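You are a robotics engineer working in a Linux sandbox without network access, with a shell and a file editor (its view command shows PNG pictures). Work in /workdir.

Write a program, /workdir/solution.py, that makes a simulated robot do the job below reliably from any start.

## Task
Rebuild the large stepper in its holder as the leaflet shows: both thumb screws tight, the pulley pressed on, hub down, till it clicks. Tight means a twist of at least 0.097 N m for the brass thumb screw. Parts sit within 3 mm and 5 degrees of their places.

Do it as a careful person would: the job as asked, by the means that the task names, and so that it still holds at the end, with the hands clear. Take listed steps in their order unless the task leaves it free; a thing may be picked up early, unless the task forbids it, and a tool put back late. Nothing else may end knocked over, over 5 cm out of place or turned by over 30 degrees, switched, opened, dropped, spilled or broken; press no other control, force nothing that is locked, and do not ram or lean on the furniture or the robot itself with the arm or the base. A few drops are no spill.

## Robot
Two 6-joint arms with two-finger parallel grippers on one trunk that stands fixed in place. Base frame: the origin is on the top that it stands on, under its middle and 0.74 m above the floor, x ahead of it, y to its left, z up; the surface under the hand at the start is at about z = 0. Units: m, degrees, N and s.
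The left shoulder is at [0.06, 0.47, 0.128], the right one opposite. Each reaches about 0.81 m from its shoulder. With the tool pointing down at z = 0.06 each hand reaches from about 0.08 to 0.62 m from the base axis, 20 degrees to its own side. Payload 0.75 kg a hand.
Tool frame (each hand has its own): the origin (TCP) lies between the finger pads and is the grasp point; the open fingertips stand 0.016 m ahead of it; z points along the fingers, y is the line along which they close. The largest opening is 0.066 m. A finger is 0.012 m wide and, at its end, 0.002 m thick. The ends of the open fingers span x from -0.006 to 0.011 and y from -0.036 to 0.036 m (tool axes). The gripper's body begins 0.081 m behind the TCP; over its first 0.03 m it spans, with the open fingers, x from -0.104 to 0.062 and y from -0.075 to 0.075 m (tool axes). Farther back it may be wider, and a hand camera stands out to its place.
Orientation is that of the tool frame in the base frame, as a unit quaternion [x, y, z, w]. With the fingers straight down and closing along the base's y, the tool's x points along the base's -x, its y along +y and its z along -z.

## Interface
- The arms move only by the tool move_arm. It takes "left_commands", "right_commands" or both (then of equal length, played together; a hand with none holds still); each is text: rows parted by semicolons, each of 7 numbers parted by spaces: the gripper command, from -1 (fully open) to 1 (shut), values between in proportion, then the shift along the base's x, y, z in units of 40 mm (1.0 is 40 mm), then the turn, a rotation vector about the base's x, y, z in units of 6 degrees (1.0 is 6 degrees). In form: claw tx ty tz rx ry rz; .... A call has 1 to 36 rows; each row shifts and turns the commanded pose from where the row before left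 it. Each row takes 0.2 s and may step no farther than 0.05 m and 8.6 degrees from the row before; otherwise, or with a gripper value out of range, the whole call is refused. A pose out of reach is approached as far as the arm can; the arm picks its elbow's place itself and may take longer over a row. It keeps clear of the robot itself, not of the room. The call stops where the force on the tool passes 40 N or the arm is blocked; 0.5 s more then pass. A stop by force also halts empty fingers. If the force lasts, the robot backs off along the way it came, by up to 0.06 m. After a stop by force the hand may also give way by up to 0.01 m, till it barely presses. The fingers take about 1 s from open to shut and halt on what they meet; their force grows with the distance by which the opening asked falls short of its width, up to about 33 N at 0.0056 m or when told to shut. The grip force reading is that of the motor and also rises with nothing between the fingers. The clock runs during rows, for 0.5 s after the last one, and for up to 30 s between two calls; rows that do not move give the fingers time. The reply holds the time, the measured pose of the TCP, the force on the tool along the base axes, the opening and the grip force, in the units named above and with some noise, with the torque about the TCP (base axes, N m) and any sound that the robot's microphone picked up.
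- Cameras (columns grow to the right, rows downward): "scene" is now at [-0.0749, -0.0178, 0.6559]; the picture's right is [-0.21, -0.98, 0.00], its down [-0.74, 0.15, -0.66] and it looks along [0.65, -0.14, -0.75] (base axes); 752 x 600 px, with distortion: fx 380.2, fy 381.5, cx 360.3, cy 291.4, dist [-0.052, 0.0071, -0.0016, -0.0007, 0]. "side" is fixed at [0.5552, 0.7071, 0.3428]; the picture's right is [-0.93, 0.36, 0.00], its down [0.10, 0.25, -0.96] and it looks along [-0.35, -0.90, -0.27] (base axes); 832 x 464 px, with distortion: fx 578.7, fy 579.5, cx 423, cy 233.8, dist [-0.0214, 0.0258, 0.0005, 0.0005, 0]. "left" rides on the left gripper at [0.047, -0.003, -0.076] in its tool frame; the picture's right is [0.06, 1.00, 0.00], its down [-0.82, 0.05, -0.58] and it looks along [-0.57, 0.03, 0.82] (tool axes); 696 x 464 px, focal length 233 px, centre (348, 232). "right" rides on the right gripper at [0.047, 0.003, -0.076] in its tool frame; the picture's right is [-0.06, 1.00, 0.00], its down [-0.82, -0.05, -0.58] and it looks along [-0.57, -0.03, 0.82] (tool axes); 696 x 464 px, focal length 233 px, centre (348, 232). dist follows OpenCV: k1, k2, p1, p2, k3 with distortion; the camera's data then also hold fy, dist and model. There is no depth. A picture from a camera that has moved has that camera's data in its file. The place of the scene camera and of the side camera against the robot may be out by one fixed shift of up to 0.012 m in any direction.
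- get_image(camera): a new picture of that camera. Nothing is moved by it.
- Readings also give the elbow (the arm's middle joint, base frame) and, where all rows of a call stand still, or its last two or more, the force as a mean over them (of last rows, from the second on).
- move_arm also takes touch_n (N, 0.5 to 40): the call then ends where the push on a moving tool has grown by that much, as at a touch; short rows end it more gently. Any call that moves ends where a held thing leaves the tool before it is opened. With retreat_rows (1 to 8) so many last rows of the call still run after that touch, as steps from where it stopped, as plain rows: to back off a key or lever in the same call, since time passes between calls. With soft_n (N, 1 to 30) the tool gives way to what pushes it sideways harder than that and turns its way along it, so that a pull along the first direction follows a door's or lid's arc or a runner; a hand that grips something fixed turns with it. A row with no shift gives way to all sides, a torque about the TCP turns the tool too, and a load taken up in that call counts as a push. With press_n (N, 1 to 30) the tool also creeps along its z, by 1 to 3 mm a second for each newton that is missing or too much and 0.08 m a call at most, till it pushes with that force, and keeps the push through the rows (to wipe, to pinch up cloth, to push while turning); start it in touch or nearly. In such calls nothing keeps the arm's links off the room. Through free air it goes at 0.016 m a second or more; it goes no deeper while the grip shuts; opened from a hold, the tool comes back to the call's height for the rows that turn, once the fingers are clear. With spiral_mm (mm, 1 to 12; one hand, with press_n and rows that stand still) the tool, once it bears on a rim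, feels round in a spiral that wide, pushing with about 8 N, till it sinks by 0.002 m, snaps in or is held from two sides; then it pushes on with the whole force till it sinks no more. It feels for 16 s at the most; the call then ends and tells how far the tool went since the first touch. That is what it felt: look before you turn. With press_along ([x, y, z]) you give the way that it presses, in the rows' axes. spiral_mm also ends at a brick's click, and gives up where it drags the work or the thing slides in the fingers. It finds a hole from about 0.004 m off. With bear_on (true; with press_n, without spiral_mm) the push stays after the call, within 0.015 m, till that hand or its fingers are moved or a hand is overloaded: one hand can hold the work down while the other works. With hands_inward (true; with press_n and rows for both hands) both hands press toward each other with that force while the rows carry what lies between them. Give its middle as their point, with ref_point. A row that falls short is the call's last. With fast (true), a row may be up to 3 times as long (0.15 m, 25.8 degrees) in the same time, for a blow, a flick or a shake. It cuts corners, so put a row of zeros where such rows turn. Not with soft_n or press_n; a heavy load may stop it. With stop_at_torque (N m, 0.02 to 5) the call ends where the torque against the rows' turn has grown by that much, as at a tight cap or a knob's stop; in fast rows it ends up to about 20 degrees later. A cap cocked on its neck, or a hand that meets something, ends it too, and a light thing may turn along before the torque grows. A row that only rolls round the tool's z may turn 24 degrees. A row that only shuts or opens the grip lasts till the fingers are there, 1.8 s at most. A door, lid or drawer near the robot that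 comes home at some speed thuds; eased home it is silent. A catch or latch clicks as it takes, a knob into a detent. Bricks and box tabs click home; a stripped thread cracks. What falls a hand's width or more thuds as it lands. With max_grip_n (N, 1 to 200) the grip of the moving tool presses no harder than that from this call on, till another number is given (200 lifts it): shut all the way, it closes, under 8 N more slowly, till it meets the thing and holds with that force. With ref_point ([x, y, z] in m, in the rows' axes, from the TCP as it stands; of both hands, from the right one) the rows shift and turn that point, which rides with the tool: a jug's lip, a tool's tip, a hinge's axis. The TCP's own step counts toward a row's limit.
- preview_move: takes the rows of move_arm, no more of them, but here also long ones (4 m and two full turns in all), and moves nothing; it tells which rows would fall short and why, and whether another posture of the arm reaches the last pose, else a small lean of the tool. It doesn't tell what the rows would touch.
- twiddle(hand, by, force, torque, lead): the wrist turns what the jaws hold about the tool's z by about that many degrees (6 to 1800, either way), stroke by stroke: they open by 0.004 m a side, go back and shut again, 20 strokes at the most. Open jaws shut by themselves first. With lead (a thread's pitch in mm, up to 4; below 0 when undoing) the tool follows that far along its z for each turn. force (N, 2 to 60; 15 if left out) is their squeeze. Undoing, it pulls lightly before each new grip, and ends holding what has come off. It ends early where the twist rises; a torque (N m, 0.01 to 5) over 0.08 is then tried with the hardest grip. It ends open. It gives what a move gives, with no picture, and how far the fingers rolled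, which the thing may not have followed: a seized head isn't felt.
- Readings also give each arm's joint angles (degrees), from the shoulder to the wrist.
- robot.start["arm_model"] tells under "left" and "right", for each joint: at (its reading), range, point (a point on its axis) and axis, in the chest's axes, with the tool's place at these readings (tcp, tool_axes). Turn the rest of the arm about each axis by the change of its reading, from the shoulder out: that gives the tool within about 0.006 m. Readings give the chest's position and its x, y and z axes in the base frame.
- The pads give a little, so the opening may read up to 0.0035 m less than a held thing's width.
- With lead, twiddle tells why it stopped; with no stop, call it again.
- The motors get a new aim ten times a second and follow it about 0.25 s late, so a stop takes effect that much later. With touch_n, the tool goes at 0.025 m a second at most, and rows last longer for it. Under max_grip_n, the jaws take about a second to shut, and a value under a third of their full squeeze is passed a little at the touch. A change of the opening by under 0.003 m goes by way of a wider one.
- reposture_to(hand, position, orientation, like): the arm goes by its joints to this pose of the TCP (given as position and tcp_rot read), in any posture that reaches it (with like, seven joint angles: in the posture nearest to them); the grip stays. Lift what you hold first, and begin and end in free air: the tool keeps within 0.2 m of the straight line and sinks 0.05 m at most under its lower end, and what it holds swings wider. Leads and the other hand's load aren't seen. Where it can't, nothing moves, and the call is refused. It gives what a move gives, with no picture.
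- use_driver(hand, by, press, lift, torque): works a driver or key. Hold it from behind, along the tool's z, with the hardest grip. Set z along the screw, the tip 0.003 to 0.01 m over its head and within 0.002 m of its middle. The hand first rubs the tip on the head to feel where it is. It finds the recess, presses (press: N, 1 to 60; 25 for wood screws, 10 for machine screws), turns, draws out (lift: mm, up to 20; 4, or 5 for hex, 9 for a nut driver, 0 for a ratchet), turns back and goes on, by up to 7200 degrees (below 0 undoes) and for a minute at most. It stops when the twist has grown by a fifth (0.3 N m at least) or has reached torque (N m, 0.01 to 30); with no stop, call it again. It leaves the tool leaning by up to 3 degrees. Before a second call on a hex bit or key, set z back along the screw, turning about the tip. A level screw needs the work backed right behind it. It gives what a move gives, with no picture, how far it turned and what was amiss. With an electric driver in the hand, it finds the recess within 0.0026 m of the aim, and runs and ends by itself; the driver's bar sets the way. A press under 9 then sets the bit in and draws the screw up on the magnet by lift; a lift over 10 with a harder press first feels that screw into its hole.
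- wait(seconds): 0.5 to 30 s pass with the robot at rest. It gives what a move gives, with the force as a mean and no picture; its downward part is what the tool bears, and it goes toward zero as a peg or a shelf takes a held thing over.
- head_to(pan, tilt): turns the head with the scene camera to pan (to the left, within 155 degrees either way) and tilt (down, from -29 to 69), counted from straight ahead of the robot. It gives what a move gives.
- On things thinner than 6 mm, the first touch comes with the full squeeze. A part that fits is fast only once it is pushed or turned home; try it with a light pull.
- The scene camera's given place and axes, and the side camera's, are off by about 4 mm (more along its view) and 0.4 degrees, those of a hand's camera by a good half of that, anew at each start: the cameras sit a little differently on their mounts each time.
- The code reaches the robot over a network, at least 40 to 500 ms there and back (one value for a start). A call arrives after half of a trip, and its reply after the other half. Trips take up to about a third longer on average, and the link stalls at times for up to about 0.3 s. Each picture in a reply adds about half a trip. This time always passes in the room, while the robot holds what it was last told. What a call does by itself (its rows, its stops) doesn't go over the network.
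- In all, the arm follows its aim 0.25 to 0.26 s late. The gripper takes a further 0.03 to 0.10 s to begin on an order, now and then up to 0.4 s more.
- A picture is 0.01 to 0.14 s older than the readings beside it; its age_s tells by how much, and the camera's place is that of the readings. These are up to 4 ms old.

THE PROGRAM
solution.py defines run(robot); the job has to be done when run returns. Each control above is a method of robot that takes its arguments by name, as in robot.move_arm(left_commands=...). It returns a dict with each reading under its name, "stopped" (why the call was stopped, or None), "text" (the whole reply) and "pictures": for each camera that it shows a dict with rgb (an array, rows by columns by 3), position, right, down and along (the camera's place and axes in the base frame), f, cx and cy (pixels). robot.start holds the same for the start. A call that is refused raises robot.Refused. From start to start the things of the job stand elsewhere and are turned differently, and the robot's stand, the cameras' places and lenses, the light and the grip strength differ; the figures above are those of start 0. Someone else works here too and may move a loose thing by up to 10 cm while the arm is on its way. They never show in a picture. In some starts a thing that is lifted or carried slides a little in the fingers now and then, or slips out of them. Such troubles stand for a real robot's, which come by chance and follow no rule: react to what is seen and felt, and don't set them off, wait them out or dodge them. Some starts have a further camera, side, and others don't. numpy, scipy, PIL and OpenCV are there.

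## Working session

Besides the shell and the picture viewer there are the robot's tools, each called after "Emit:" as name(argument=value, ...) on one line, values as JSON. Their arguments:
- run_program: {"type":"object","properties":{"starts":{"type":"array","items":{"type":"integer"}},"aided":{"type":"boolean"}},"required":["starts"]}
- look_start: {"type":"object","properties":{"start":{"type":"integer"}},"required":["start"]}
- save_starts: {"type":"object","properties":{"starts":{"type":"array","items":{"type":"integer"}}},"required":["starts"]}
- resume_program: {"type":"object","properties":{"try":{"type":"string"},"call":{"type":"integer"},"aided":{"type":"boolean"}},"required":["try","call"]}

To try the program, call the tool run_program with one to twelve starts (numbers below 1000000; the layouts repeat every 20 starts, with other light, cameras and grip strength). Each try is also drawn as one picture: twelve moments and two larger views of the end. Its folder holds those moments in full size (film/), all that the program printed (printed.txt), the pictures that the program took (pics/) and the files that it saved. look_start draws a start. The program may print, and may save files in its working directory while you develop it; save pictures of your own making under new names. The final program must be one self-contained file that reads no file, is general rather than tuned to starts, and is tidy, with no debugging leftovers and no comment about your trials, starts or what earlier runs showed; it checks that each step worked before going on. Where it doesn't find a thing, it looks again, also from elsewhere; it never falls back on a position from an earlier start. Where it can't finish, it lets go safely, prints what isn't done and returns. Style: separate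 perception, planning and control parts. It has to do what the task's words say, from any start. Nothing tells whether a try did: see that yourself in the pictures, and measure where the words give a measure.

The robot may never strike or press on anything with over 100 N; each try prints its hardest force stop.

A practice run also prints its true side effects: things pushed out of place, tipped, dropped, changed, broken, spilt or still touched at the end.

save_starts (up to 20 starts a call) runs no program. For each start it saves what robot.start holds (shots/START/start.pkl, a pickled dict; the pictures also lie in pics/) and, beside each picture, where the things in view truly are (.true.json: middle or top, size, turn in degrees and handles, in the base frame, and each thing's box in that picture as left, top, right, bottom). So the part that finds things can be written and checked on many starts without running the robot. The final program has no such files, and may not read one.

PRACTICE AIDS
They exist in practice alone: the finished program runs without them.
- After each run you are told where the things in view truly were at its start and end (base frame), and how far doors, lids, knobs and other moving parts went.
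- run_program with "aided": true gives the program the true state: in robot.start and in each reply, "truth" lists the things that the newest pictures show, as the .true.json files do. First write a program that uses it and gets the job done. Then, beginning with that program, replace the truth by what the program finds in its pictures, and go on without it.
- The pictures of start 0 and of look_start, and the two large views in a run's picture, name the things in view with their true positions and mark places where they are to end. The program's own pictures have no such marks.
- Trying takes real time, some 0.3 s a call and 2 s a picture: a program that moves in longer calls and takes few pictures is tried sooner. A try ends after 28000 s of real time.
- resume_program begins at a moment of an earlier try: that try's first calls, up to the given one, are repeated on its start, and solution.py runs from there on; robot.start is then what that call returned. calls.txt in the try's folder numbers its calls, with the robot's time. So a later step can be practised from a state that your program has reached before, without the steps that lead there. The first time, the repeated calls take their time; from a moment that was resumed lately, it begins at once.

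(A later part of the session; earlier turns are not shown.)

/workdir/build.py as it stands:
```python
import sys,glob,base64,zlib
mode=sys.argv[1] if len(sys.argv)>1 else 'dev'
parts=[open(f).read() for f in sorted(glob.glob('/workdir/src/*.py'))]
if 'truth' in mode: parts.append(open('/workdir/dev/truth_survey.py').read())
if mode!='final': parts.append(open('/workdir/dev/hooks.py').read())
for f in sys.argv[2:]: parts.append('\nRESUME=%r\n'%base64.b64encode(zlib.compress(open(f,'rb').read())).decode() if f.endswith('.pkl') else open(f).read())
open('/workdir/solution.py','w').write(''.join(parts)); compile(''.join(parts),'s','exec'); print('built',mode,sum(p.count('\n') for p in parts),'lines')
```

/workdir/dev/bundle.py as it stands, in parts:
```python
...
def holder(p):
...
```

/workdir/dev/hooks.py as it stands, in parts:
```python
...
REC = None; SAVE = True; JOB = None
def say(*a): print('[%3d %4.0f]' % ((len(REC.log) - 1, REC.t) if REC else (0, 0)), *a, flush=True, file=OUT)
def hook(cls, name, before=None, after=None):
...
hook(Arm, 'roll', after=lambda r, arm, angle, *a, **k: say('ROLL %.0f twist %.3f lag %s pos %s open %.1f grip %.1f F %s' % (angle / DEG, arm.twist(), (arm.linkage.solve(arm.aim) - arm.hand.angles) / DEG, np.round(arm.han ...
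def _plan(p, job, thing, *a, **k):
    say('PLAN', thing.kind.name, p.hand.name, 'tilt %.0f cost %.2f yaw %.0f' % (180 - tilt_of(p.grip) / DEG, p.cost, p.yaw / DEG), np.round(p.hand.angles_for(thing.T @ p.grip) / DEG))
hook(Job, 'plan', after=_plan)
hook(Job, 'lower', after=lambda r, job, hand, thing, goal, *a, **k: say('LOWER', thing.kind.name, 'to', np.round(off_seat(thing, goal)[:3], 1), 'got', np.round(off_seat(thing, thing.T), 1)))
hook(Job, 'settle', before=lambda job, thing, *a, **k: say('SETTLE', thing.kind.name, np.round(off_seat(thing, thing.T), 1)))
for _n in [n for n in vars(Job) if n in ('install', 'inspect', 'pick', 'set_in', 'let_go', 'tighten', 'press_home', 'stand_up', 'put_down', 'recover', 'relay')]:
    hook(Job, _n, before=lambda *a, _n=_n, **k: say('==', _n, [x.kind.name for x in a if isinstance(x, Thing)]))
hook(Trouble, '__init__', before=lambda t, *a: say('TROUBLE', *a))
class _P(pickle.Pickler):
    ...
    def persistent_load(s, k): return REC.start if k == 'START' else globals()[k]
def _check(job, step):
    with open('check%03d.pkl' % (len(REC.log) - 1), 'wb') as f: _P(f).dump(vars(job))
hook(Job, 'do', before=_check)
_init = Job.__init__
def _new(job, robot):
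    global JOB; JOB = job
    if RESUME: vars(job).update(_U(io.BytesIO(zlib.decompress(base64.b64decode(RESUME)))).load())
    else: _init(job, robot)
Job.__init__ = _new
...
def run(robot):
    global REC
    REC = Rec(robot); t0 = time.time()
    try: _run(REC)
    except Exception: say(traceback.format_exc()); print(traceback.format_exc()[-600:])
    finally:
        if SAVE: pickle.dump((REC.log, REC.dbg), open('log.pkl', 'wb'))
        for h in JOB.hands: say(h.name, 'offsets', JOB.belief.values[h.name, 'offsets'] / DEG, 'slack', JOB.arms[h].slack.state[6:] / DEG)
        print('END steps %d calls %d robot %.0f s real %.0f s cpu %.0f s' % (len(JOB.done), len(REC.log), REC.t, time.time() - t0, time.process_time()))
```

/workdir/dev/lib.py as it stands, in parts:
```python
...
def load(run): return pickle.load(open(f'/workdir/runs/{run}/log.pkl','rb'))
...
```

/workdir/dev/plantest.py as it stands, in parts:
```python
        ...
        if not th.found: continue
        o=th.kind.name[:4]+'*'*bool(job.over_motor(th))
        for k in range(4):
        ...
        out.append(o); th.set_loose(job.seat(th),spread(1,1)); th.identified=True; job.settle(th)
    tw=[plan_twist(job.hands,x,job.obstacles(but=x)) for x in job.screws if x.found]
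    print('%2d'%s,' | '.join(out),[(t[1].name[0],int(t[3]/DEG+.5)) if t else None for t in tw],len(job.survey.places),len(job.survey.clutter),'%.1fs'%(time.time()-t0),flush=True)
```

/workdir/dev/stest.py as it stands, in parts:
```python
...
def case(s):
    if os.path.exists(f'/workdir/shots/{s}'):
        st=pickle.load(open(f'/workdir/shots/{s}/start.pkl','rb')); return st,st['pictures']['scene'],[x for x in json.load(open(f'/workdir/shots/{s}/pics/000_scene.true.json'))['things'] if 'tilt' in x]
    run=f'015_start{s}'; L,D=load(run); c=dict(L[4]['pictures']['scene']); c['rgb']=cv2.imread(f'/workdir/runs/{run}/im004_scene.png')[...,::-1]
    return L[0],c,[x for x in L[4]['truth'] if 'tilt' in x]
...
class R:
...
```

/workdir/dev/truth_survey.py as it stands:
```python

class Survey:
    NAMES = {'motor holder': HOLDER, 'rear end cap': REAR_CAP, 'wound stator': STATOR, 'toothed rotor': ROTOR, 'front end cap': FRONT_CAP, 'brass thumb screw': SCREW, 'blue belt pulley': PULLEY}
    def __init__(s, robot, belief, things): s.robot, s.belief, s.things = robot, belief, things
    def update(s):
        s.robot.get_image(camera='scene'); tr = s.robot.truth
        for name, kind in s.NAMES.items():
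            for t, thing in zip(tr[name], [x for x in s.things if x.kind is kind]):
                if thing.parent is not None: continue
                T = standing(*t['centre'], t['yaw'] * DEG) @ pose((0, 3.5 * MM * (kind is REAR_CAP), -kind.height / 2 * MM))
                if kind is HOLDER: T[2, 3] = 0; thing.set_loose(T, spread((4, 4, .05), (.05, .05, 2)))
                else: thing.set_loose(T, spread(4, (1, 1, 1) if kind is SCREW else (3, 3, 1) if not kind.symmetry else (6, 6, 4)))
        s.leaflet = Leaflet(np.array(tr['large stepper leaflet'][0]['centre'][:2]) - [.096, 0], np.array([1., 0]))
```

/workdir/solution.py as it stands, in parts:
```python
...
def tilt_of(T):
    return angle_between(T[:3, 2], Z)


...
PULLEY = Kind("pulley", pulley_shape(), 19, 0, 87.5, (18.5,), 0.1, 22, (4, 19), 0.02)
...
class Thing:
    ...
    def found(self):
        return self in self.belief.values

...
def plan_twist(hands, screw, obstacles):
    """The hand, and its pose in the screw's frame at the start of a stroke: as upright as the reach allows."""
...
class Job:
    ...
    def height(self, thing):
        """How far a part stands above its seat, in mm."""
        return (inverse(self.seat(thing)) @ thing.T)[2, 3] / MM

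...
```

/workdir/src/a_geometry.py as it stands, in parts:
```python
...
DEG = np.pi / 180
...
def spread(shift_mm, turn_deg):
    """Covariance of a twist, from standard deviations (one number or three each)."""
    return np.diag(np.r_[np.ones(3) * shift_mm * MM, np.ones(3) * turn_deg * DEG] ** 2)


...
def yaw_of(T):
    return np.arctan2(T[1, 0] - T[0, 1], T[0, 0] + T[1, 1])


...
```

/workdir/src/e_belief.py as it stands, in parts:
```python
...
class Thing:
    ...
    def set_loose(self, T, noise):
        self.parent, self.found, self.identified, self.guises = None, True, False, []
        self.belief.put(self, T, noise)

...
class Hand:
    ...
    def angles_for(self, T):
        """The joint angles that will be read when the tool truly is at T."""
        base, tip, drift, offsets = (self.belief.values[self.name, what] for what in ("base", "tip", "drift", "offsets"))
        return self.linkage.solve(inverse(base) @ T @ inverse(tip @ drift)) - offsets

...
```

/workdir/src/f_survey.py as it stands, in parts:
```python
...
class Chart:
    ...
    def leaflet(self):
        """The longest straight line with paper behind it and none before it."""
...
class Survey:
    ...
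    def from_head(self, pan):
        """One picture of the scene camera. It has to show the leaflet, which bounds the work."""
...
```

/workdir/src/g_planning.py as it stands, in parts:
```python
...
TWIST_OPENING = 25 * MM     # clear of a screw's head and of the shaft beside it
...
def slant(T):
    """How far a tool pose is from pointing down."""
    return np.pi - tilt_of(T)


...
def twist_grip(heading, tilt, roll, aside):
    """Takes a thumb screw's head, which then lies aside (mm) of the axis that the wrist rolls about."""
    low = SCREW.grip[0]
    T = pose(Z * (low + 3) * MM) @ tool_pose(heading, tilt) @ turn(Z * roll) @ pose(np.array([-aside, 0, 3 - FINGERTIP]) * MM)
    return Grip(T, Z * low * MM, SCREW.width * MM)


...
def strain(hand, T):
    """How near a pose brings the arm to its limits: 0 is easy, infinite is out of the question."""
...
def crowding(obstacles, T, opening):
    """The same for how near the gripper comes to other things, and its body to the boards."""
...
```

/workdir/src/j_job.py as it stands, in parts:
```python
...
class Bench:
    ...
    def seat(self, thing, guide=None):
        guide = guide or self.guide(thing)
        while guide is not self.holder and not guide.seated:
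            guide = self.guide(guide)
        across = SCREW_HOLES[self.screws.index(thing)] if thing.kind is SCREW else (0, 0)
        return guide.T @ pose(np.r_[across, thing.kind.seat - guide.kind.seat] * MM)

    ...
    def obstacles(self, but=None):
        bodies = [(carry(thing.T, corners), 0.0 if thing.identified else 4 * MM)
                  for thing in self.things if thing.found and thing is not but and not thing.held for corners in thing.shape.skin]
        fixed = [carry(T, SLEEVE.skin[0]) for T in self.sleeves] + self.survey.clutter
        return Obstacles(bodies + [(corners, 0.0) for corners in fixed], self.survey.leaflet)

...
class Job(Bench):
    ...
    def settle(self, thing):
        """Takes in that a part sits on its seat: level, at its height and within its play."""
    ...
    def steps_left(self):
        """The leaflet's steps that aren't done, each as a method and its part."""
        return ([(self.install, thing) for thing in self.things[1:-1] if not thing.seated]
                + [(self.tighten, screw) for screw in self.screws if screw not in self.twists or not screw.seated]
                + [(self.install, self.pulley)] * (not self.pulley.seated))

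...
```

```bash
cd /workdir && cat dev/stest.py | head -20; cat > dev/twtest.py <<'E'
from stest import *
for s in [int(a) for a in sys.argv[1:]]:
    st,pic,tr=case(s); r=R(pic); r.start=st
    if s>=200:
        for c in ('left','right'): st['pictures'][c]['rgb']=cv2.imread(f'/workdir/runs/015_start{s}/im000_{c}.png')[...,::-1]
    job=Job(r); job.survey.from_head(0)
    for th in job.things: th.identified=True
    for th in job.things[1:-1]:
        if th.found: th.set_loose(job.seat(th),spread(1,1)); th.identified=True; job.settle(th)
    print(s,'holder',job.holder.T[:2,3].round(3), 'leaf',job.survey.leaflet.T[:2,3].round(3))
    for x in job.screws:
        if not x.found: continue
        ob=job.obstacles(but=x); o=''
        for hand in job.hands:
            heading = np.arctan2(*(x.T[:3, 3] - hand.linkage.shoulder)[1::-1]) - yaw_of(x.T)
            o+=' '+hand.name[0]+' d=%.3f'%np.linalg.norm((x.T[:3,3]-hand.linkage.shoulder)[:2])
            for tilt in (0,4,8,12,16,20):
                T=x.T@twist_grip(heading,tilt*DEG,0.,0.).T; q=hand.angles_for(T)/DEG
                o+=' [%d: b%.0f s%.0f %.1f %.1f]'%(tilt,q[2]-hand.linkage.crank/DEG,q[1],strain(hand,T),crowding(ob,T,TWIST_OPENING))
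            o+='\n'
        print(o,end='')
E
cd dev && python twtest.py 200 125 203 2>&1 | cut -c1-250
```

```text
from lib import *
NAMES = {'motor holder': HOLDER, 'wound stator': STATOR, 'rear end cap': REAR_CAP, 'front end cap': FRONT_CAP, 'toothed rotor': ROTOR, 'brass thumb screw': SCREW, 'blue belt pulley': PULLEY}
def mid(kind,T): return carry(T,np.array([0,-3.5*(kind is REAR_CAP),kind.height/2])*MM)
def case(s):
    if os.path.exists(f'/workdir/shots/{s}'):
        st=pickle.load(open(f'/workdir/shots/{s}/start.pkl','rb')); return st,st['pictures']['scene'],[x for x in json.load(open(f'/workdir/shots/{s}/pics/000_scene.true.json'))['things'] if 'tilt' in x]
    run=f'015_start{s}'; L,D=load(run); c=dict(L[4]['pictures']['scene']); c['rgb']=cv2.imread(f'/workdir/runs/{run}/im004_scene.png')[...,::-1]
    return L[0],c,[x for x in L[4]['truth'] if 'tilt' in x]
import os
class R:
    def __init__(s,p): s.p=p
    def head_to(s,**k): pass
    def get_image(s,camera): return {'pictures':{'scene':s.p}}
def survey_of(s):
    st,pic,tr=case(s); b=Belief(); things=[Thing(b,k) for k in (HOLDER,REAR_CAP,STATOR,ROTOR,FRONT_CAP,SCREW,SCREW,PULLEY)]
    sv=Survey(R(pic),b,things); sc={}; tk=sv.take
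    def take(thing,found,camera):
        g=found[0]; sc[thing]=(g.score,max([x.score for x in found if not x.near(g.middle,.05) and thing.kind is not SCREW],default=0)); tk(thing,found,camera)
    sv.take=take; sv.from_head(0); return sv,things,tr,sc,pic
if __name__=='__main__':
200 holder [0.43 0.03] leaf [0.54 0.04]
 l d=0.581 [0: b0 s62 inf 0.2] [4: b23 s50 1.6 0.3] [8: b34 s44 0.6 0.4] [12: b43 s39 0.1 0.6] [16: b50 s36 0.0 0.7] [20: b56 s33 0.0 0.9]
 r d=0.587 [0: b0 s62 inf 0.0] [4: b17 s53 2.5 0.0] [8: b30 s46 0.9 0.0] [12: b40 s41 0.2 0.0] [16: b47 s37 0.0 0.0] [20: b54 s34 0.0 0.1]
 l d=0.571 [0: b18 s52 2.3 0.2] [4: b31 s46 0.8 0.3] [8: b40 s41 0.2 0.4] [12: b48 s37 0.0 0.6] [16: b54 s33 0.0 0.7] [20: b60 s31 0.0 0.9]
 r d=0.648 [0: b0 s63 inf 0.2] [4: b0 s63 inf 0.2] [8: b0 s63 inf 0.1] [12: b0 s63 inf 0.2] [16: b0 s63 inf 0.3] [20: b18 s54 2.4 0.4]
125 holder [ 0.41 -0.06] leaf [ 0.54 -0.02]
 l d=0.666 [0: b0 s64 inf 0.2] [4: b0 s63 inf 0.2] [8: b0 s63 inf 0.2] [12: b0 s63 inf 0.2] [16: b0 s63 inf 0.3] [20: b0 s63 inf 0.4]
 r d=0.536 [0: b42 s39 0.1 0.2] [4: b49 s35 0.0 0.3] [8: b56 s32 0.0 0.4] [12: b61 s29 0.0 0.6] [16: b67 s26 0.0 0.7] [20: b71 s24 0.0 0.9]
 l d=0.605 [0: b0 s62 inf 0.0] [4: b0 s62 inf 0.0] [8: b13 s55 inf 0.0] [12: b28 s47 1.1 0.0] [16: b38 s42 0.3 0.1] [20: b46 s39 0.0 0.1]
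 r d=0.546 [0: b37 s42 0.4 0.2] [4: b45 s38 0.1 0.3] [8: b52 s34 0.0 0.4] [12: b58 s31 0.0 0.6] [16: b63 s28 0.0 0.7] [20: b68 s26 0.0 0.9]
203 holder [0.36 0.05] leaf [0.52 0.05]
 l d=0.547 [0: b36 s43 0.4 0.2] [4: b44 s38 0.1 0.3] [8: b51 s35 0.0 0.2] [12: b57 s31 0.0 0.2] [16: b63 s28 0.0 0.3] [20: b68 s26 0.0 0.4]
 r d=0.595 [0: b0 s62 inf 0.2] [4: b0 s62 inf 0.3] [8: b24 s50 1.6 0.4] [12: b35 s44 0.5 0.6] [16: b43 s40 0.1 0.7] [20: b50 s36 0.0 0.9]
 l d=0.487 [0: b62 s28 0.0 0.0] [4: b67 s25 0.0 0.0] [8: b72 s22 0.0 0.0] [12: b77 s19 0.0 0.1] [16: b81 s17 0.0 0.1] [20: b85 s15 0.0 0.1]
 r d=0.612 [0: b0 s62 inf 0.2] [4: b0 s62 inf 0.3] [8: b0 s62 inf 0.4] [12: b23 s50 1.7 0.6] [16: b34 s45 0.6 0.7] [20: b43 s40 0.1 0.9]
```

```bash
cd /workdir && python - <<'E'
import re
p='dev/plantest.py'; s=open(p).read()
s=s.replace("        o=th.kind.name[:4]","        if th.kind is PULLEY: tw=[plan_twist(job.hands,x,job.obstacles(but=x)) for x in job.screws if x.found]\n        o=th.kind.name[:4]")
s=s.replace("    tw=[plan_twist(job.hands,x,job.obstacles(but=x)) for x in job.screws if x.found]\n    print","    print")
open(p,'w').write(s)
p='dev/hooks.py'; s=open(p).read()
a=s.index("def _plan(p"); b=s.index("hook(Job, 'lower'")
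s=s[:a]+'''def _pick(job, thing, p):
    say('PICK', thing.kind.name, p.hand.name, 'at', np.round(thing.T[:3, 3] * 1e3), 'tilt %.0f slant %.0f/%.0f cost %.2f' % (tilt_of(thing.T) / DEG, slant(thing.T @ p.grip.T) / DEG, slant(p.grip.T) / DEG, p.cost), np.round(p.hand.angles_for(thing.T @ p.grip.T) / DEG))
hook(Bench, 'pick', before=_pick)
hook(Survey, 'take', after=lambda r, sv, thing, found, camera: say('SURVEY', thing.kind.name, np.round(thing.middle * 1e3), 'tilt %.0f yaw %.0f score %.2f guises %d' % (tilt_of(thing.T) / DEG, yaw_of(thing.T) / DEG, found[0].score, len(thing.guises))))
hook(Survey, 'from_head', after=lambda r, sv, pan: say('HEAD', pan, 'leaflet', sv.leaflet and (np.round(sv.leaflet.T[:2, 3], 3), round(yaw_of(sv.leaflet.T) / DEG), round(sv.leaflet.width, 2)), 'places', len(sv.places), 'clutter', len(sv.clutter)))
hook(Eyes, 'identify', after=lambda r, eyes, hand, thing, margin: say('IDENT', thing.kind.name, r, thing.identified, np.round(thing.middle * 1e3), 'tilt %.0f yaw %.0f' % (tilt_of(thing.T) / DEG, yaw_of(thing.T) / DEG), getattr(eyes, 'merits', '')))
hook(Job, 'firm_turn', after=lambda r, job, hand, screw, stance: say('FIRM %.3f free %.3f height %.1f tilt %.0f' % (r, np.mean(job.free_twists[hand] or [0]), job.height(screw), stance[1] / DEG)))
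hook(Arm, 'twist', after=lambda r, arm, readings=1: readings > 1 and say('   twist %.3f' % r))
hook(Bench, 'put_down', after=lambda r, job, hand, thing: say('PUT', thing.kind.name, np.round(thing.middle * 1e3), 'tilt %.1f' % (tilt_of(thing.T) / DEG)))
'''+s[b:]
a=s.index("for _n in [n for n in vars(Job)"); b=s.index("hook(Trouble")
s=s[:a]+'''for _c in (Bench, Job):
    for _n in [n for n in vars(_c) if n in ('install', 'inspect', 'set_in', 'let_go', 'tighten', 'press_home', 'put_down', 'recover', 'shift', 'find', 'check_motor', 'doubt', 'wind_up', 'finish')]:
        hook(_c, _n, before=lambda *a, _n=_n, **k: say('==', _n, [x.kind.name for x in a if isinstance(x, Thing)]))
'''+s[b:]
s=s.replace("""def _check(job, step):
    with open('check%03d.pkl' % (len(REC.log) - 1), 'wb') as f: _P(f).dump(vars(job))
hook(Job, 'do', before=_check)""","""def _check(job, *a):
    with open('check%03d.pkl' % (len(REC.log) - 1), 'wb') as f: _P(f).dump({k: v for k, v in vars(job).items() if k != 'setbacks'})
hook(Job, 'attempt', before=_check)""")
s=s.replace("RESUME)))).load())\n","RESUME)))).load()); job.setbacks = Counter()\n")
s=s.replace("'END steps %d calls %d robot %.0f s real %.0f s cpu %.0f s' % (len(JOB.done),","'END left %d twists %s calls %d robot %.0f s real %.0f s cpu %.0f s' % (len(JOB.steps_left()), np.round(list(JOB.twists.values()), 3).tolist(),")
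open(p,'w').write(s)
E
python - <<'E'
p='/workdir/build.py'; s=open(p).read()
s=s.replace("if 'truth' in mode: parts.append(open('/workdir/dev/truth_survey.py').read())\n","")
s=s.replace("if mode!='final': parts.append(","if mode!='final': parts=[p.replace('        best = int(np.argmax(merits))\\n','        best = int(np.argmax(merits)); self.merits = merits\\n') for p in parts]; parts.append(")
open(p,'w').write(s)
E
python build.py dev && cd dev && python plantest.py 200 125 203 211 2>&1 | cut -c1-420; python -m pyflakes ../solution.py 2>&1 | head
```

```text
built dev 2313 lines
200 rear l  10/ 10 1.1 | stat l  20/ 20 0.3 | roto RELAY r -34/ 55 2.0 ->[0.2, -0.06, 0.0] t0 (55) l  20/ 20 0.3 | fron l  20/ 20 0.6 | thum r  30/ 30 0.6 | thum r  38/ 38 1.1 | pull l  20/ 20 0.6 [('l', 6), ('l', 4)] 150 3 3.5s
125 rear r   4/  0 1.2 | stat l  30/ 30 1.5 | roto r  10/ 10 0.1 | fron r  10/ 10 0.3 | thum r  20/ 20 0.3 | thum r  20/ 20 0.5 | pull r  10/ 10 0.3 [('r', 0), ('r', 2)] 119 0 0.6s
203 rear l   0/  0 1.0 | stat l   0/  0 0.0 | roto l  10/ 10 0.1 | fron r  30/ 30 1.3 | thum r  30/ 30 0.8 | thum r  30/ 30 0.9 | pull l  20/ 20 0.5 [('l', 2), ('l', 0)] 149 4 0.8s
211 rear r  10/ 10 1.0 | stat r  10/ 10 0.1 | roto* RELAY l   2/ 90 8.6 ->[0.28, 0.19, 0.02] t90 (0) RELAY r  45/ 45 2.1 ->[0.24, -0.17, 0.01] t0 (45) r  10/ 10 0.1 | fron r  10/ 10 0.4 | thum r  20/ 20 0.4 | thum r  20/ 20 0.5 | pull r  10/ 10 0.4 [('r', 0), ('l', 2)] 114 4 5.5s
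python3.13: No module named pyflakes
```

Emit:
run_program(starts=[303,307,314,300,311,317])

```text
start 303: the program ran to its end; ended at 403 s after 272 calls; force stops 0; side effects: none; picture: runs/016_start303/film.png
truly, at the start (base frame, m): motor holder middle [0.377, 0.053, 0.009], turned -91.0 degrees; rear end cap middle [0.318, 0.315, 0.018], turned 111.0 degrees; wound stator middle [0.141, 0.109, 0.02], turned 94.0 degrees; toothed rotor middle [0.379, 0.164, 0.052], turned -94.0 degrees; front end cap middle [0.517, -0.25, 0.01], turned -132.0 degrees; brass thumb screw middle [0.4, -0.215, 0.049], turned -94.0 degrees; brass thumb screw middle [0.34, -0.211, 0.049], turned -94.0 degrees; blue belt pulley middle [0.482, 0.082, 0.009], turned -35.0 degrees; large stepper parts board middle [0.339, -0.159, 0.022], turned -94.0 degrees; large stepper parts board middle [0.355, 0.23, 0.005], turned -90.0 degrees; large stepper leaflet middle [0.63, 0.05, 0.133], turned -90.0 degrees
truly, at the end (base frame, m): motor holder middle [0.377, 0.053, 0.009], turned -91.0 degrees; rear end cap middle [0.373, 0.053, 0.021], turned -92.0 degrees; wound stator middle [0.377, 0.053, 0.048], turned 89.0 degrees; toothed rotor middle [0.377, 0.053, 0.064], turned -111.0 degrees; front end cap middle [0.377, 0.053, 0.076], turned -91.0 degrees; brass thumb screw middle [0.356, 0.075, 0.066], turned -97.0 degrees; brass thumb screw middle [0.398, 0.031, 0.061], turned -154.0 degrees; blue belt pulley middle [0.482, 0.082, 0.009], turned -35.0 degrees; large stepper parts board middle [0.355, 0.23, 0.005], turned -90.0 degrees; large stepper leaflet middle [0.63, 0.05, 0.133], turned -90.0 degrees; large stepper parts board middle [0.339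, -0.159, 0.022], turned -94.0 degrees
ution.py", line 2210, in run
    Job(robot).run()
    ~~~~~~~~~~~~~~^^
  File "solution.py", line 2188, in run
    fine = self.attempt(*step) if fine else self.attempt(self.recover)
           ~~~~~~~~~~~~^^^^^^^
  File "solution.py", line 2247, in g
    r = f(*a, **k)
  File "solution.py", line 2178, in attempt
    method(*arguments)
    ~~~~~~^^^^^^^^^^^^
  File "solution.py", line 2247, in g
    r = f(*a, **k)
  File "solution.py", line 2146, in tighten
    twists += [twist] * (twist > 0)
              ~~~~~~~~^~~~~~~~~~~~~
TypeError: can't multiply sequence by non-int of type 'numpy.bool'

END left 3 twists [] calls 273 robot 403 s real 641 s cpu 27 s

start 307: the program ran to its end; ended at 435 s after 293 calls; force stops 0; side effects: none; picture: runs/016_start307/film.png
truly, at the start (base frame, m): motor holder middle [0.44, 0.049, 0.009], turned 79.0 degrees; rear end cap middle [0.268, 0.235, 0.018], turned 133.0 degrees; wound stator middle [0.46, 0.206, 0.027], turned -34.0 degrees; toothed rotor middle [0.261, 0.085, 0.043], turned 3.0 degrees; front end cap middle [0.205, -0.136, 0.01], turned 99.0 degrees; brass thumb screw middle [0.444, -0.215, 0.049], turned -94.0 degrees; brass thumb screw middle [0.384, -0.21, 0.049], turned -94.0 degrees; blue belt pulley middle [0.238, -0.208, 0.009], turned 123.0 degrees; large stepper parts board middle [0.383, -0.158, 0.022], turned -94.0 degrees; large stepper parts board middle [0.349, 0.241, 0.005], turned -99.0 degrees; large stepper leaflet middle [0.623, 0.033, 0.133], turned -91.0 degrees
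truly, at the end (base frame, m): motor holder middle [0.44, 0.049, 0.009], turned 79.0 degrees; rear end cap middle [0.444, 0.048, 0.021], turned 79.0 degrees; wound stator middle [0.44, 0.049, 0.048], turned -102.0 degrees; toothed rotor middle [0.44, 0.049, 0.064], turned 8.0 degrees; front end cap middle [0.44, 0.049, 0.076], turned 79.0 degrees; brass thumb screw middle [0.457, 0.024, 0.066], turned -15.0 degrees; brass thumb screw middle [0.423, 0.074, 0.061], turned -87.0 degrees; blue belt pulley middle [0.238, -0.208, 0.009], turned 123.0 degrees; large stepper leaflet middle [0.623, 0.033, 0.133], turned -91.0 degrees; large stepper parts board middle [0.349, 0.241, 0.005], turned -99.0 degrees; large stepper parts board middle [0.383, -0.159, 0.022], turned -94.0 degrees
ution.py", line 2210, in run
    Job(robot).run()
    ~~~~~~~~~~~~~~^^
  File "solution.py", line 2188, in run
    fine = self.attempt(*step) if fine else self.attempt(self.recover)
           ~~~~~~~~~~~~^^^^^^^
  File "solution.py", line 2247, in g
    r = f(*a, **k)
  File "solution.py", line 2178, in attempt
    method(*arguments)
    ~~~~~~^^^^^^^^^^^^
  File "solution.py", line 2247, in g
    r = f(*a, **k)
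  File "solution.py", line 2146, in tighten
    twists += [twist] * (twist > 0)
              ~~~~~~~~^~~~~~~~~~~~~
TypeError: can't multiply sequence by non-int of type 'numpy.bool'

END left 3 twists [] calls 294 robot 435 s real 740 s cpu 27 s

start 314: the program ran to its end; ended at 153 s after 92 calls; force stops 0; side effects: none; picture: runs/016_start314/film.png
truly, at the start (base frame, m): motor holder middle [0.34, 0.045, 0.009], turned -94.0 degrees; rear end cap middle [0.225, 0.244, 0.018], turned -113.0 degrees; wound stator middle [0.376, 0.176, 0.029], turned -173.0 degrees; toothed rotor middle [0.369, -0.063, 0.052], turned -51.0 degrees; front end cap middle [0.141, 0.011, 0.01], turned -3.0 degrees; brass thumb screw middle [0.366, -0.18, 0.049], turned -85.0 degrees; brass thumb screw middle [0.306, -0.185, 0.049], turned -85.0 degrees; blue belt pulley middle [0.271, -0.219, 0.018], turned 132.0 degrees; large stepper parts board middle [0.318, 0.24, 0.005], turned -95.0 degrees; large stepper leaflet middle [0.577, 0.057, 0.133], turned -88.0 degrees; large stepper parts board middle [0.297, -0.134, 0.022], turned -85.0 degrees
truly, at the end (base frame, m): motor holder middle [0.34, 0.045, 0.009], turned -94.0 degrees; rear end cap middle [0.336, 0.046, 0.021], turned -94.0 degrees; wound stator middle [0.34, 0.046, 0.048], turned 86.0 degrees; toothed rotor middle [0.464, -0.045, 0.016], turned -7.0 degrees; front end cap middle [0.141, 0.011, 0.01], turned -3.0 degrees; brass thumb screw middle [0.366, -0.18, 0.049], turned -85.0 degrees; brass thumb screw middle [0.306, -0.185, 0.049], turned -85.0 degrees; blue belt pulley middle [0.271, -0.219, 0.018], turned 132.0 degrees; large stepper parts board middle [0.318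, 0.24, 0.005], turned -95.0 degrees; large stepper parts board middle [0.297, -0.134, 0.022], turned -85.0 degrees; orange t-shirt middle [0.303, 0.592, 0.048], its own corners (two of the hem, then the upper outer ends) [[0.397, 0.601, 0.008], [0.293, 0.573, 0.006], [0.384, 0.721, 0.016], [0.372, 0.533, 0.005]], the middle of its top edge [0.193, 0.625, 0.009], 12% lying open; large stepper leaflet middle [0.577, 0.057, 0.133], turned -88.0 degrees; white laundry basket middle [0.405, 0.615, 0.043], turned -90.0 degrees; green t-shirt middle [0.511, 0.621, 0.05], its own corners (two of the hem, then the upper outer ends) [[0.413, 0.664, 0.006], [0.445, 0.645, 0.005], [0.414, 0.581, 0.034], [0.415, 0.596, 0.008]], the middle of its top edge [0.57, 0.6, 0.082], 13% lying open
Trouble: the right arm was stopped: stopped in row 9 (right hand): the held thing left the tool; the commanded pose is now the measured one
Trouble: no hand can take the rotor
Trouble: no hand can take the rotor
Trouble: no hand can take the rotor
Trouble: no hand can take the rotor
Not done: install the rotor.
Not done: install the front end cap.
Not done: install the thumb screw.
Not done: install the thumb screw.
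Not done: tighten the thumb screw.
Not done: tighten the thumb screw.
Not done: install the pulley.
END left 7 twists [] calls 93 robot 151 s real 208 s cpu 15 s

start 300: the program ran to its end; ended at 471 s after 319 calls; force stops 0; side effects: none; picture: runs/016_start300/film.png
truly, at the start (base frame, m): motor holder middle [0.42, 0.038, 0.009], turned -176.0 degrees; rear end cap middle [0.292, 0.219, 0.018], turned -18.0 degrees; wound stator middle [0.415, 0.257, 0.029], turned 68.0 degrees; toothed rotor middle [0.314, -0.292, 0.016], turned 3.0 degrees; front end cap middle [0.302, 0.048, 0.01], turned -6.0 degrees; brass thumb screw middle [0.423, -0.189, 0.049], turned -87.0 degrees; brass thumb screw middle [0.363, -0.192, 0.049], turned -87.0 degrees; blue belt pulley middle [0.273, -0.02, 0.009], turned -55.0 degrees; large stepper parts board middle [0.356, -0.14, 0.022], turned -87.0 degrees; large stepper parts board middle [0.391, 0.224, 0.005], turned -77.0 degrees; large stepper leaflet middle [0.63, 0.05, 0.133], turned -90.0 degrees
truly, at the end (base frame, m): motor holder middle [0.42, 0.038, 0.009], turned -176.0 degrees; rear end cap middle [0.42, 0.041, 0.021], turned -177.0 degrees; wound stator middle [0.42, 0.038, 0.048], turned 3.0 degrees; toothed rotor middle [0.42, 0.038, 0.064], turned 24.0 degrees; front end cap middle [0.42, 0.038, 0.076], turned 3.0 degrees; brass thumb screw middle [0.44, 0.061, 0.066], turned -36.0 degrees; brass thumb screw middle [0.4, 0.015, 0.061], turned -114.0 degrees; blue belt pulley middle [0.273, -0.02, 0.009], turned -55.0 degrees; large stepper parts board middle [0.355, -0.141, 0.022], turned -88.0 degrees; large stepper leaflet middle [0.63, 0.05, 0.133], turned -90.0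 degrees; large stepper parts board middle [0.392, 0.224, 0.005], turned -77.0 degrees
Trouble: the left arm was stopped: stopped in row 7 (left hand): the held thing left the tool; the commanded pose is now the measured one
ution.py", line 2210, in run
    Job(robot).run()
    ~~~~~~~~~~~~~~^^
  File "solution.py", line 2188, in run
    fine = self.attempt(*step) if fine else self.attempt(self.recover)
           ~~~~~~~~~~~~^^^^^^^
  File "solution.py", line 2247, in g
    r = f(*a, **k)
  File "solution.py", line 2178, in attempt
    method(*arguments)
    ~~~~~~^^^^^^^^^^^^
  File "solution.py", line 2247, in g
    r = f(*a, **k)
  File "solution.py", line 2146, in tighten
    twists += [twist] * (twist > 0)
              ~~~~~~~~^~~~~~~~~~~~~
TypeError: can't multiply sequence by non-int of type 'numpy.bool'

END left 3 twists [] calls 320 robot 471 s real 747 s cpu 34 s

start 311: the program ran to its end; ended at 520 s after 315 calls; force stops 0; side effects: none; picture: runs/016_start311/film.png
truly, at the start (base frame, m): motor holder middle [0.36, -0.013, 0.009], turned -88.0 degrees; rear end cap middle [0.186, -0.052, 0.009], turned 84.0 degrees; wound stator middle [0.176, 0.044, 0.02], turned -149.0 degrees; toothed rotor middle [0.367, 0.058, 0.023], turned 21.0 degrees; front end cap middle [0.2, -0.225, 0.019], turned -102.0 degrees; brass thumb screw middle [0.354, -0.252, 0.049], turned -88.0 degrees; brass thumb screw middle [0.294, -0.253, 0.049], turned -88.0 degrees; blue belt pulley middle [0.42, -0.216, 0.009], turned -65.0 degrees; large stepper parts board middle [0.3, 0.183, 0.005], turned -90.0 degrees; large stepper leaflet middle [0.568, 0.028, 0.133], turned -87.0 degrees; large stepper parts board middle [0.287, -0.202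, 0.022], turned -88.0 degrees
truly, at the end (base frame, m): motor holder middle [0.36, -0.013, 0.009], turned -88.0 degrees; rear end cap middle [0.357, -0.013, 0.021], turned -89.0 degrees; wound stator middle [0.36, -0.013, 0.048], turned -89.0 degrees; toothed rotor middle [0.36, -0.013, 0.064], turned 43.0 degrees; front end cap middle [0.36, -0.013, 0.076], turned -89.0 degrees; brass thumb screw middle [0.338, 0.008, 0.066], turned -120.0 degrees; brass thumb screw middle [0.382, -0.034, 0.061], turned -126.0 degrees; blue belt pulley middle [0.42, -0.216, 0.009], turned -65.0 degrees; large stepper leaflet middle [0.568, 0.028, 0.133], turned -87.0 degrees; large stepper parts board middle [0.287, -0.202, 0.022], turned -88.0 degrees; large stepper parts board middle [0.3, 0.183, 0.005], turned -90.0 degrees; orange t-shirt middle [0.303, 0.542, 0.048], its own corners (two of the hem, then the upper outer ends) [[0.397, 0.551, 0.008], [0.293, 0.523, 0.006], [0.383, 0.671, 0.016], [0.372, 0.483, 0.005]], the middle of its top edge [0.193, 0.575, 0.008], 12% lying open; white laundry basket middle [0.405, 0.565, 0.043], turned -90.0 degrees; green t-shirt middle [0.511, 0.571, 0.05], its own corners (two of the hem, then the upper outer ends) [[0.413, 0.614, 0.006], [0.445, 0.595, 0.005], [0.414, 0.531, 0.034], [0.415, 0.546, 0.008]], the middle of its top edge [0.57, 0.55, 0.082], 13% lying open
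ution.py", line 2210, in run
    Job(robot).run()
    ~~~~~~~~~~~~~~^^
  File "solution.py", line 2188, in run
    fine = self.attempt(*step) if fine else self.attempt(self.recover)
           ~~~~~~~~~~~~^^^^^^^
  File "solution.py", line 2247, in g
    r = f(*a, **k)
  File "solution.py", line 2178, in attempt
    method(*arguments)
    ~~~~~~^^^^^^^^^^^^
  File "solution.py", line 2247, in g
    r = f(*a, **k)
  File "solution.py", line 2146, in tighten
    twists += [twist] * (twist > 0)
              ~~~~~~~~^~~~~~~~~~~~~
TypeError: can't multiply sequence by non-int of type 'numpy.bool'

END left 3 twists [] calls 316 robot 520 s real 866 s cpu 33 s

start 317: the program ran to its end; ended at 423 s after 269 calls; force stops 0; side effects: none; picture: runs/016_start317/film.png
truly, at the start (base frame, m): motor holder middle [0.447, 0.048, 0.009], turned -102.0 degrees; rear end cap middle [0.171, 0.258, 0.009], turned 175.0 degrees; wound stator middle [0.415, 0.289, 0.029], turned 52.0 degrees; toothed rotor middle [0.299, 0.063, 0.043], turned 6.0 degrees; front end cap middle [0.224, 0.109, 0.01], turned 94.0 degrees; brass thumb screw middle [0.42, -0.182, 0.049], turned -90.0 degrees; brass thumb screw middle [0.36, -0.182, 0.049], turned -90.0 degrees; blue belt pulley middle [0.241, -0.287, 0.009], turned -160.0 degrees; large stepper parts board middle [0.355, -0.13, 0.022], turned -90.0 degrees; large stepper parts board middle [0.384, 0.235, 0.005], turned -84.0 degrees; large stepper leaflet middle [0.632, 0.041, 0.133], turned -90.0 degrees
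truly, at the end (base frame, m): motor holder middle [0.447, 0.048, 0.009], turned -102.0 degrees; rear end cap middle [0.444, 0.049, 0.021], turned -102.0 degrees; wound stator middle [0.448, 0.048, 0.048], turned 79.0 degrees; toothed rotor middle [0.448, 0.048, 0.064], turned 24.0 degrees; front end cap middle [0.448, 0.048, 0.076], turned 79.0 degrees; brass thumb screw middle [0.431, 0.074, 0.066], turned -11.0 degrees; brass thumb screw middle [0.464, 0.023, 0.061], turned -88.0 degrees; blue belt pulley middle [0.241, -0.287, 0.009], turned -160.0 degrees; large stepper leaflet middle [0.632, 0.041, 0.133], turned -90.0 degrees; large stepper parts board middle [0.355, -0.131, 0.022], turned -90.0 degrees; large stepper parts board middle [0.384, 0.236, 0.005], turned -84.0 degrees
ution.py", line 2210, in run
    Job(robot).run()
    ~~~~~~~~~~~~~~^^
  File "solution.py", line 2188, in run
    fine = self.attempt(*step) if fine else self.attempt(self.recover)
           ~~~~~~~~~~~~^^^^^^^
  File "solution.py", line 2247, in g
    r = f(*a, **k)
  File "solution.py", line 2178, in attempt
    method(*arguments)
    ~~~~~~^^^^^^^^^^^^
  File "solution.py", line 2247, in g
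    r = f(*a, **k)
  File "solution.py", line 2146, in tighten
    twists += [twist] * (twist > 0)
              ~~~~~~~~^~~~~~~~~~~~~
TypeError: can't multiply sequence by non-int of type 'numpy.bool'

END left 3 twists [] calls 270 robot 423 s real 689 s cpu 25 s
```

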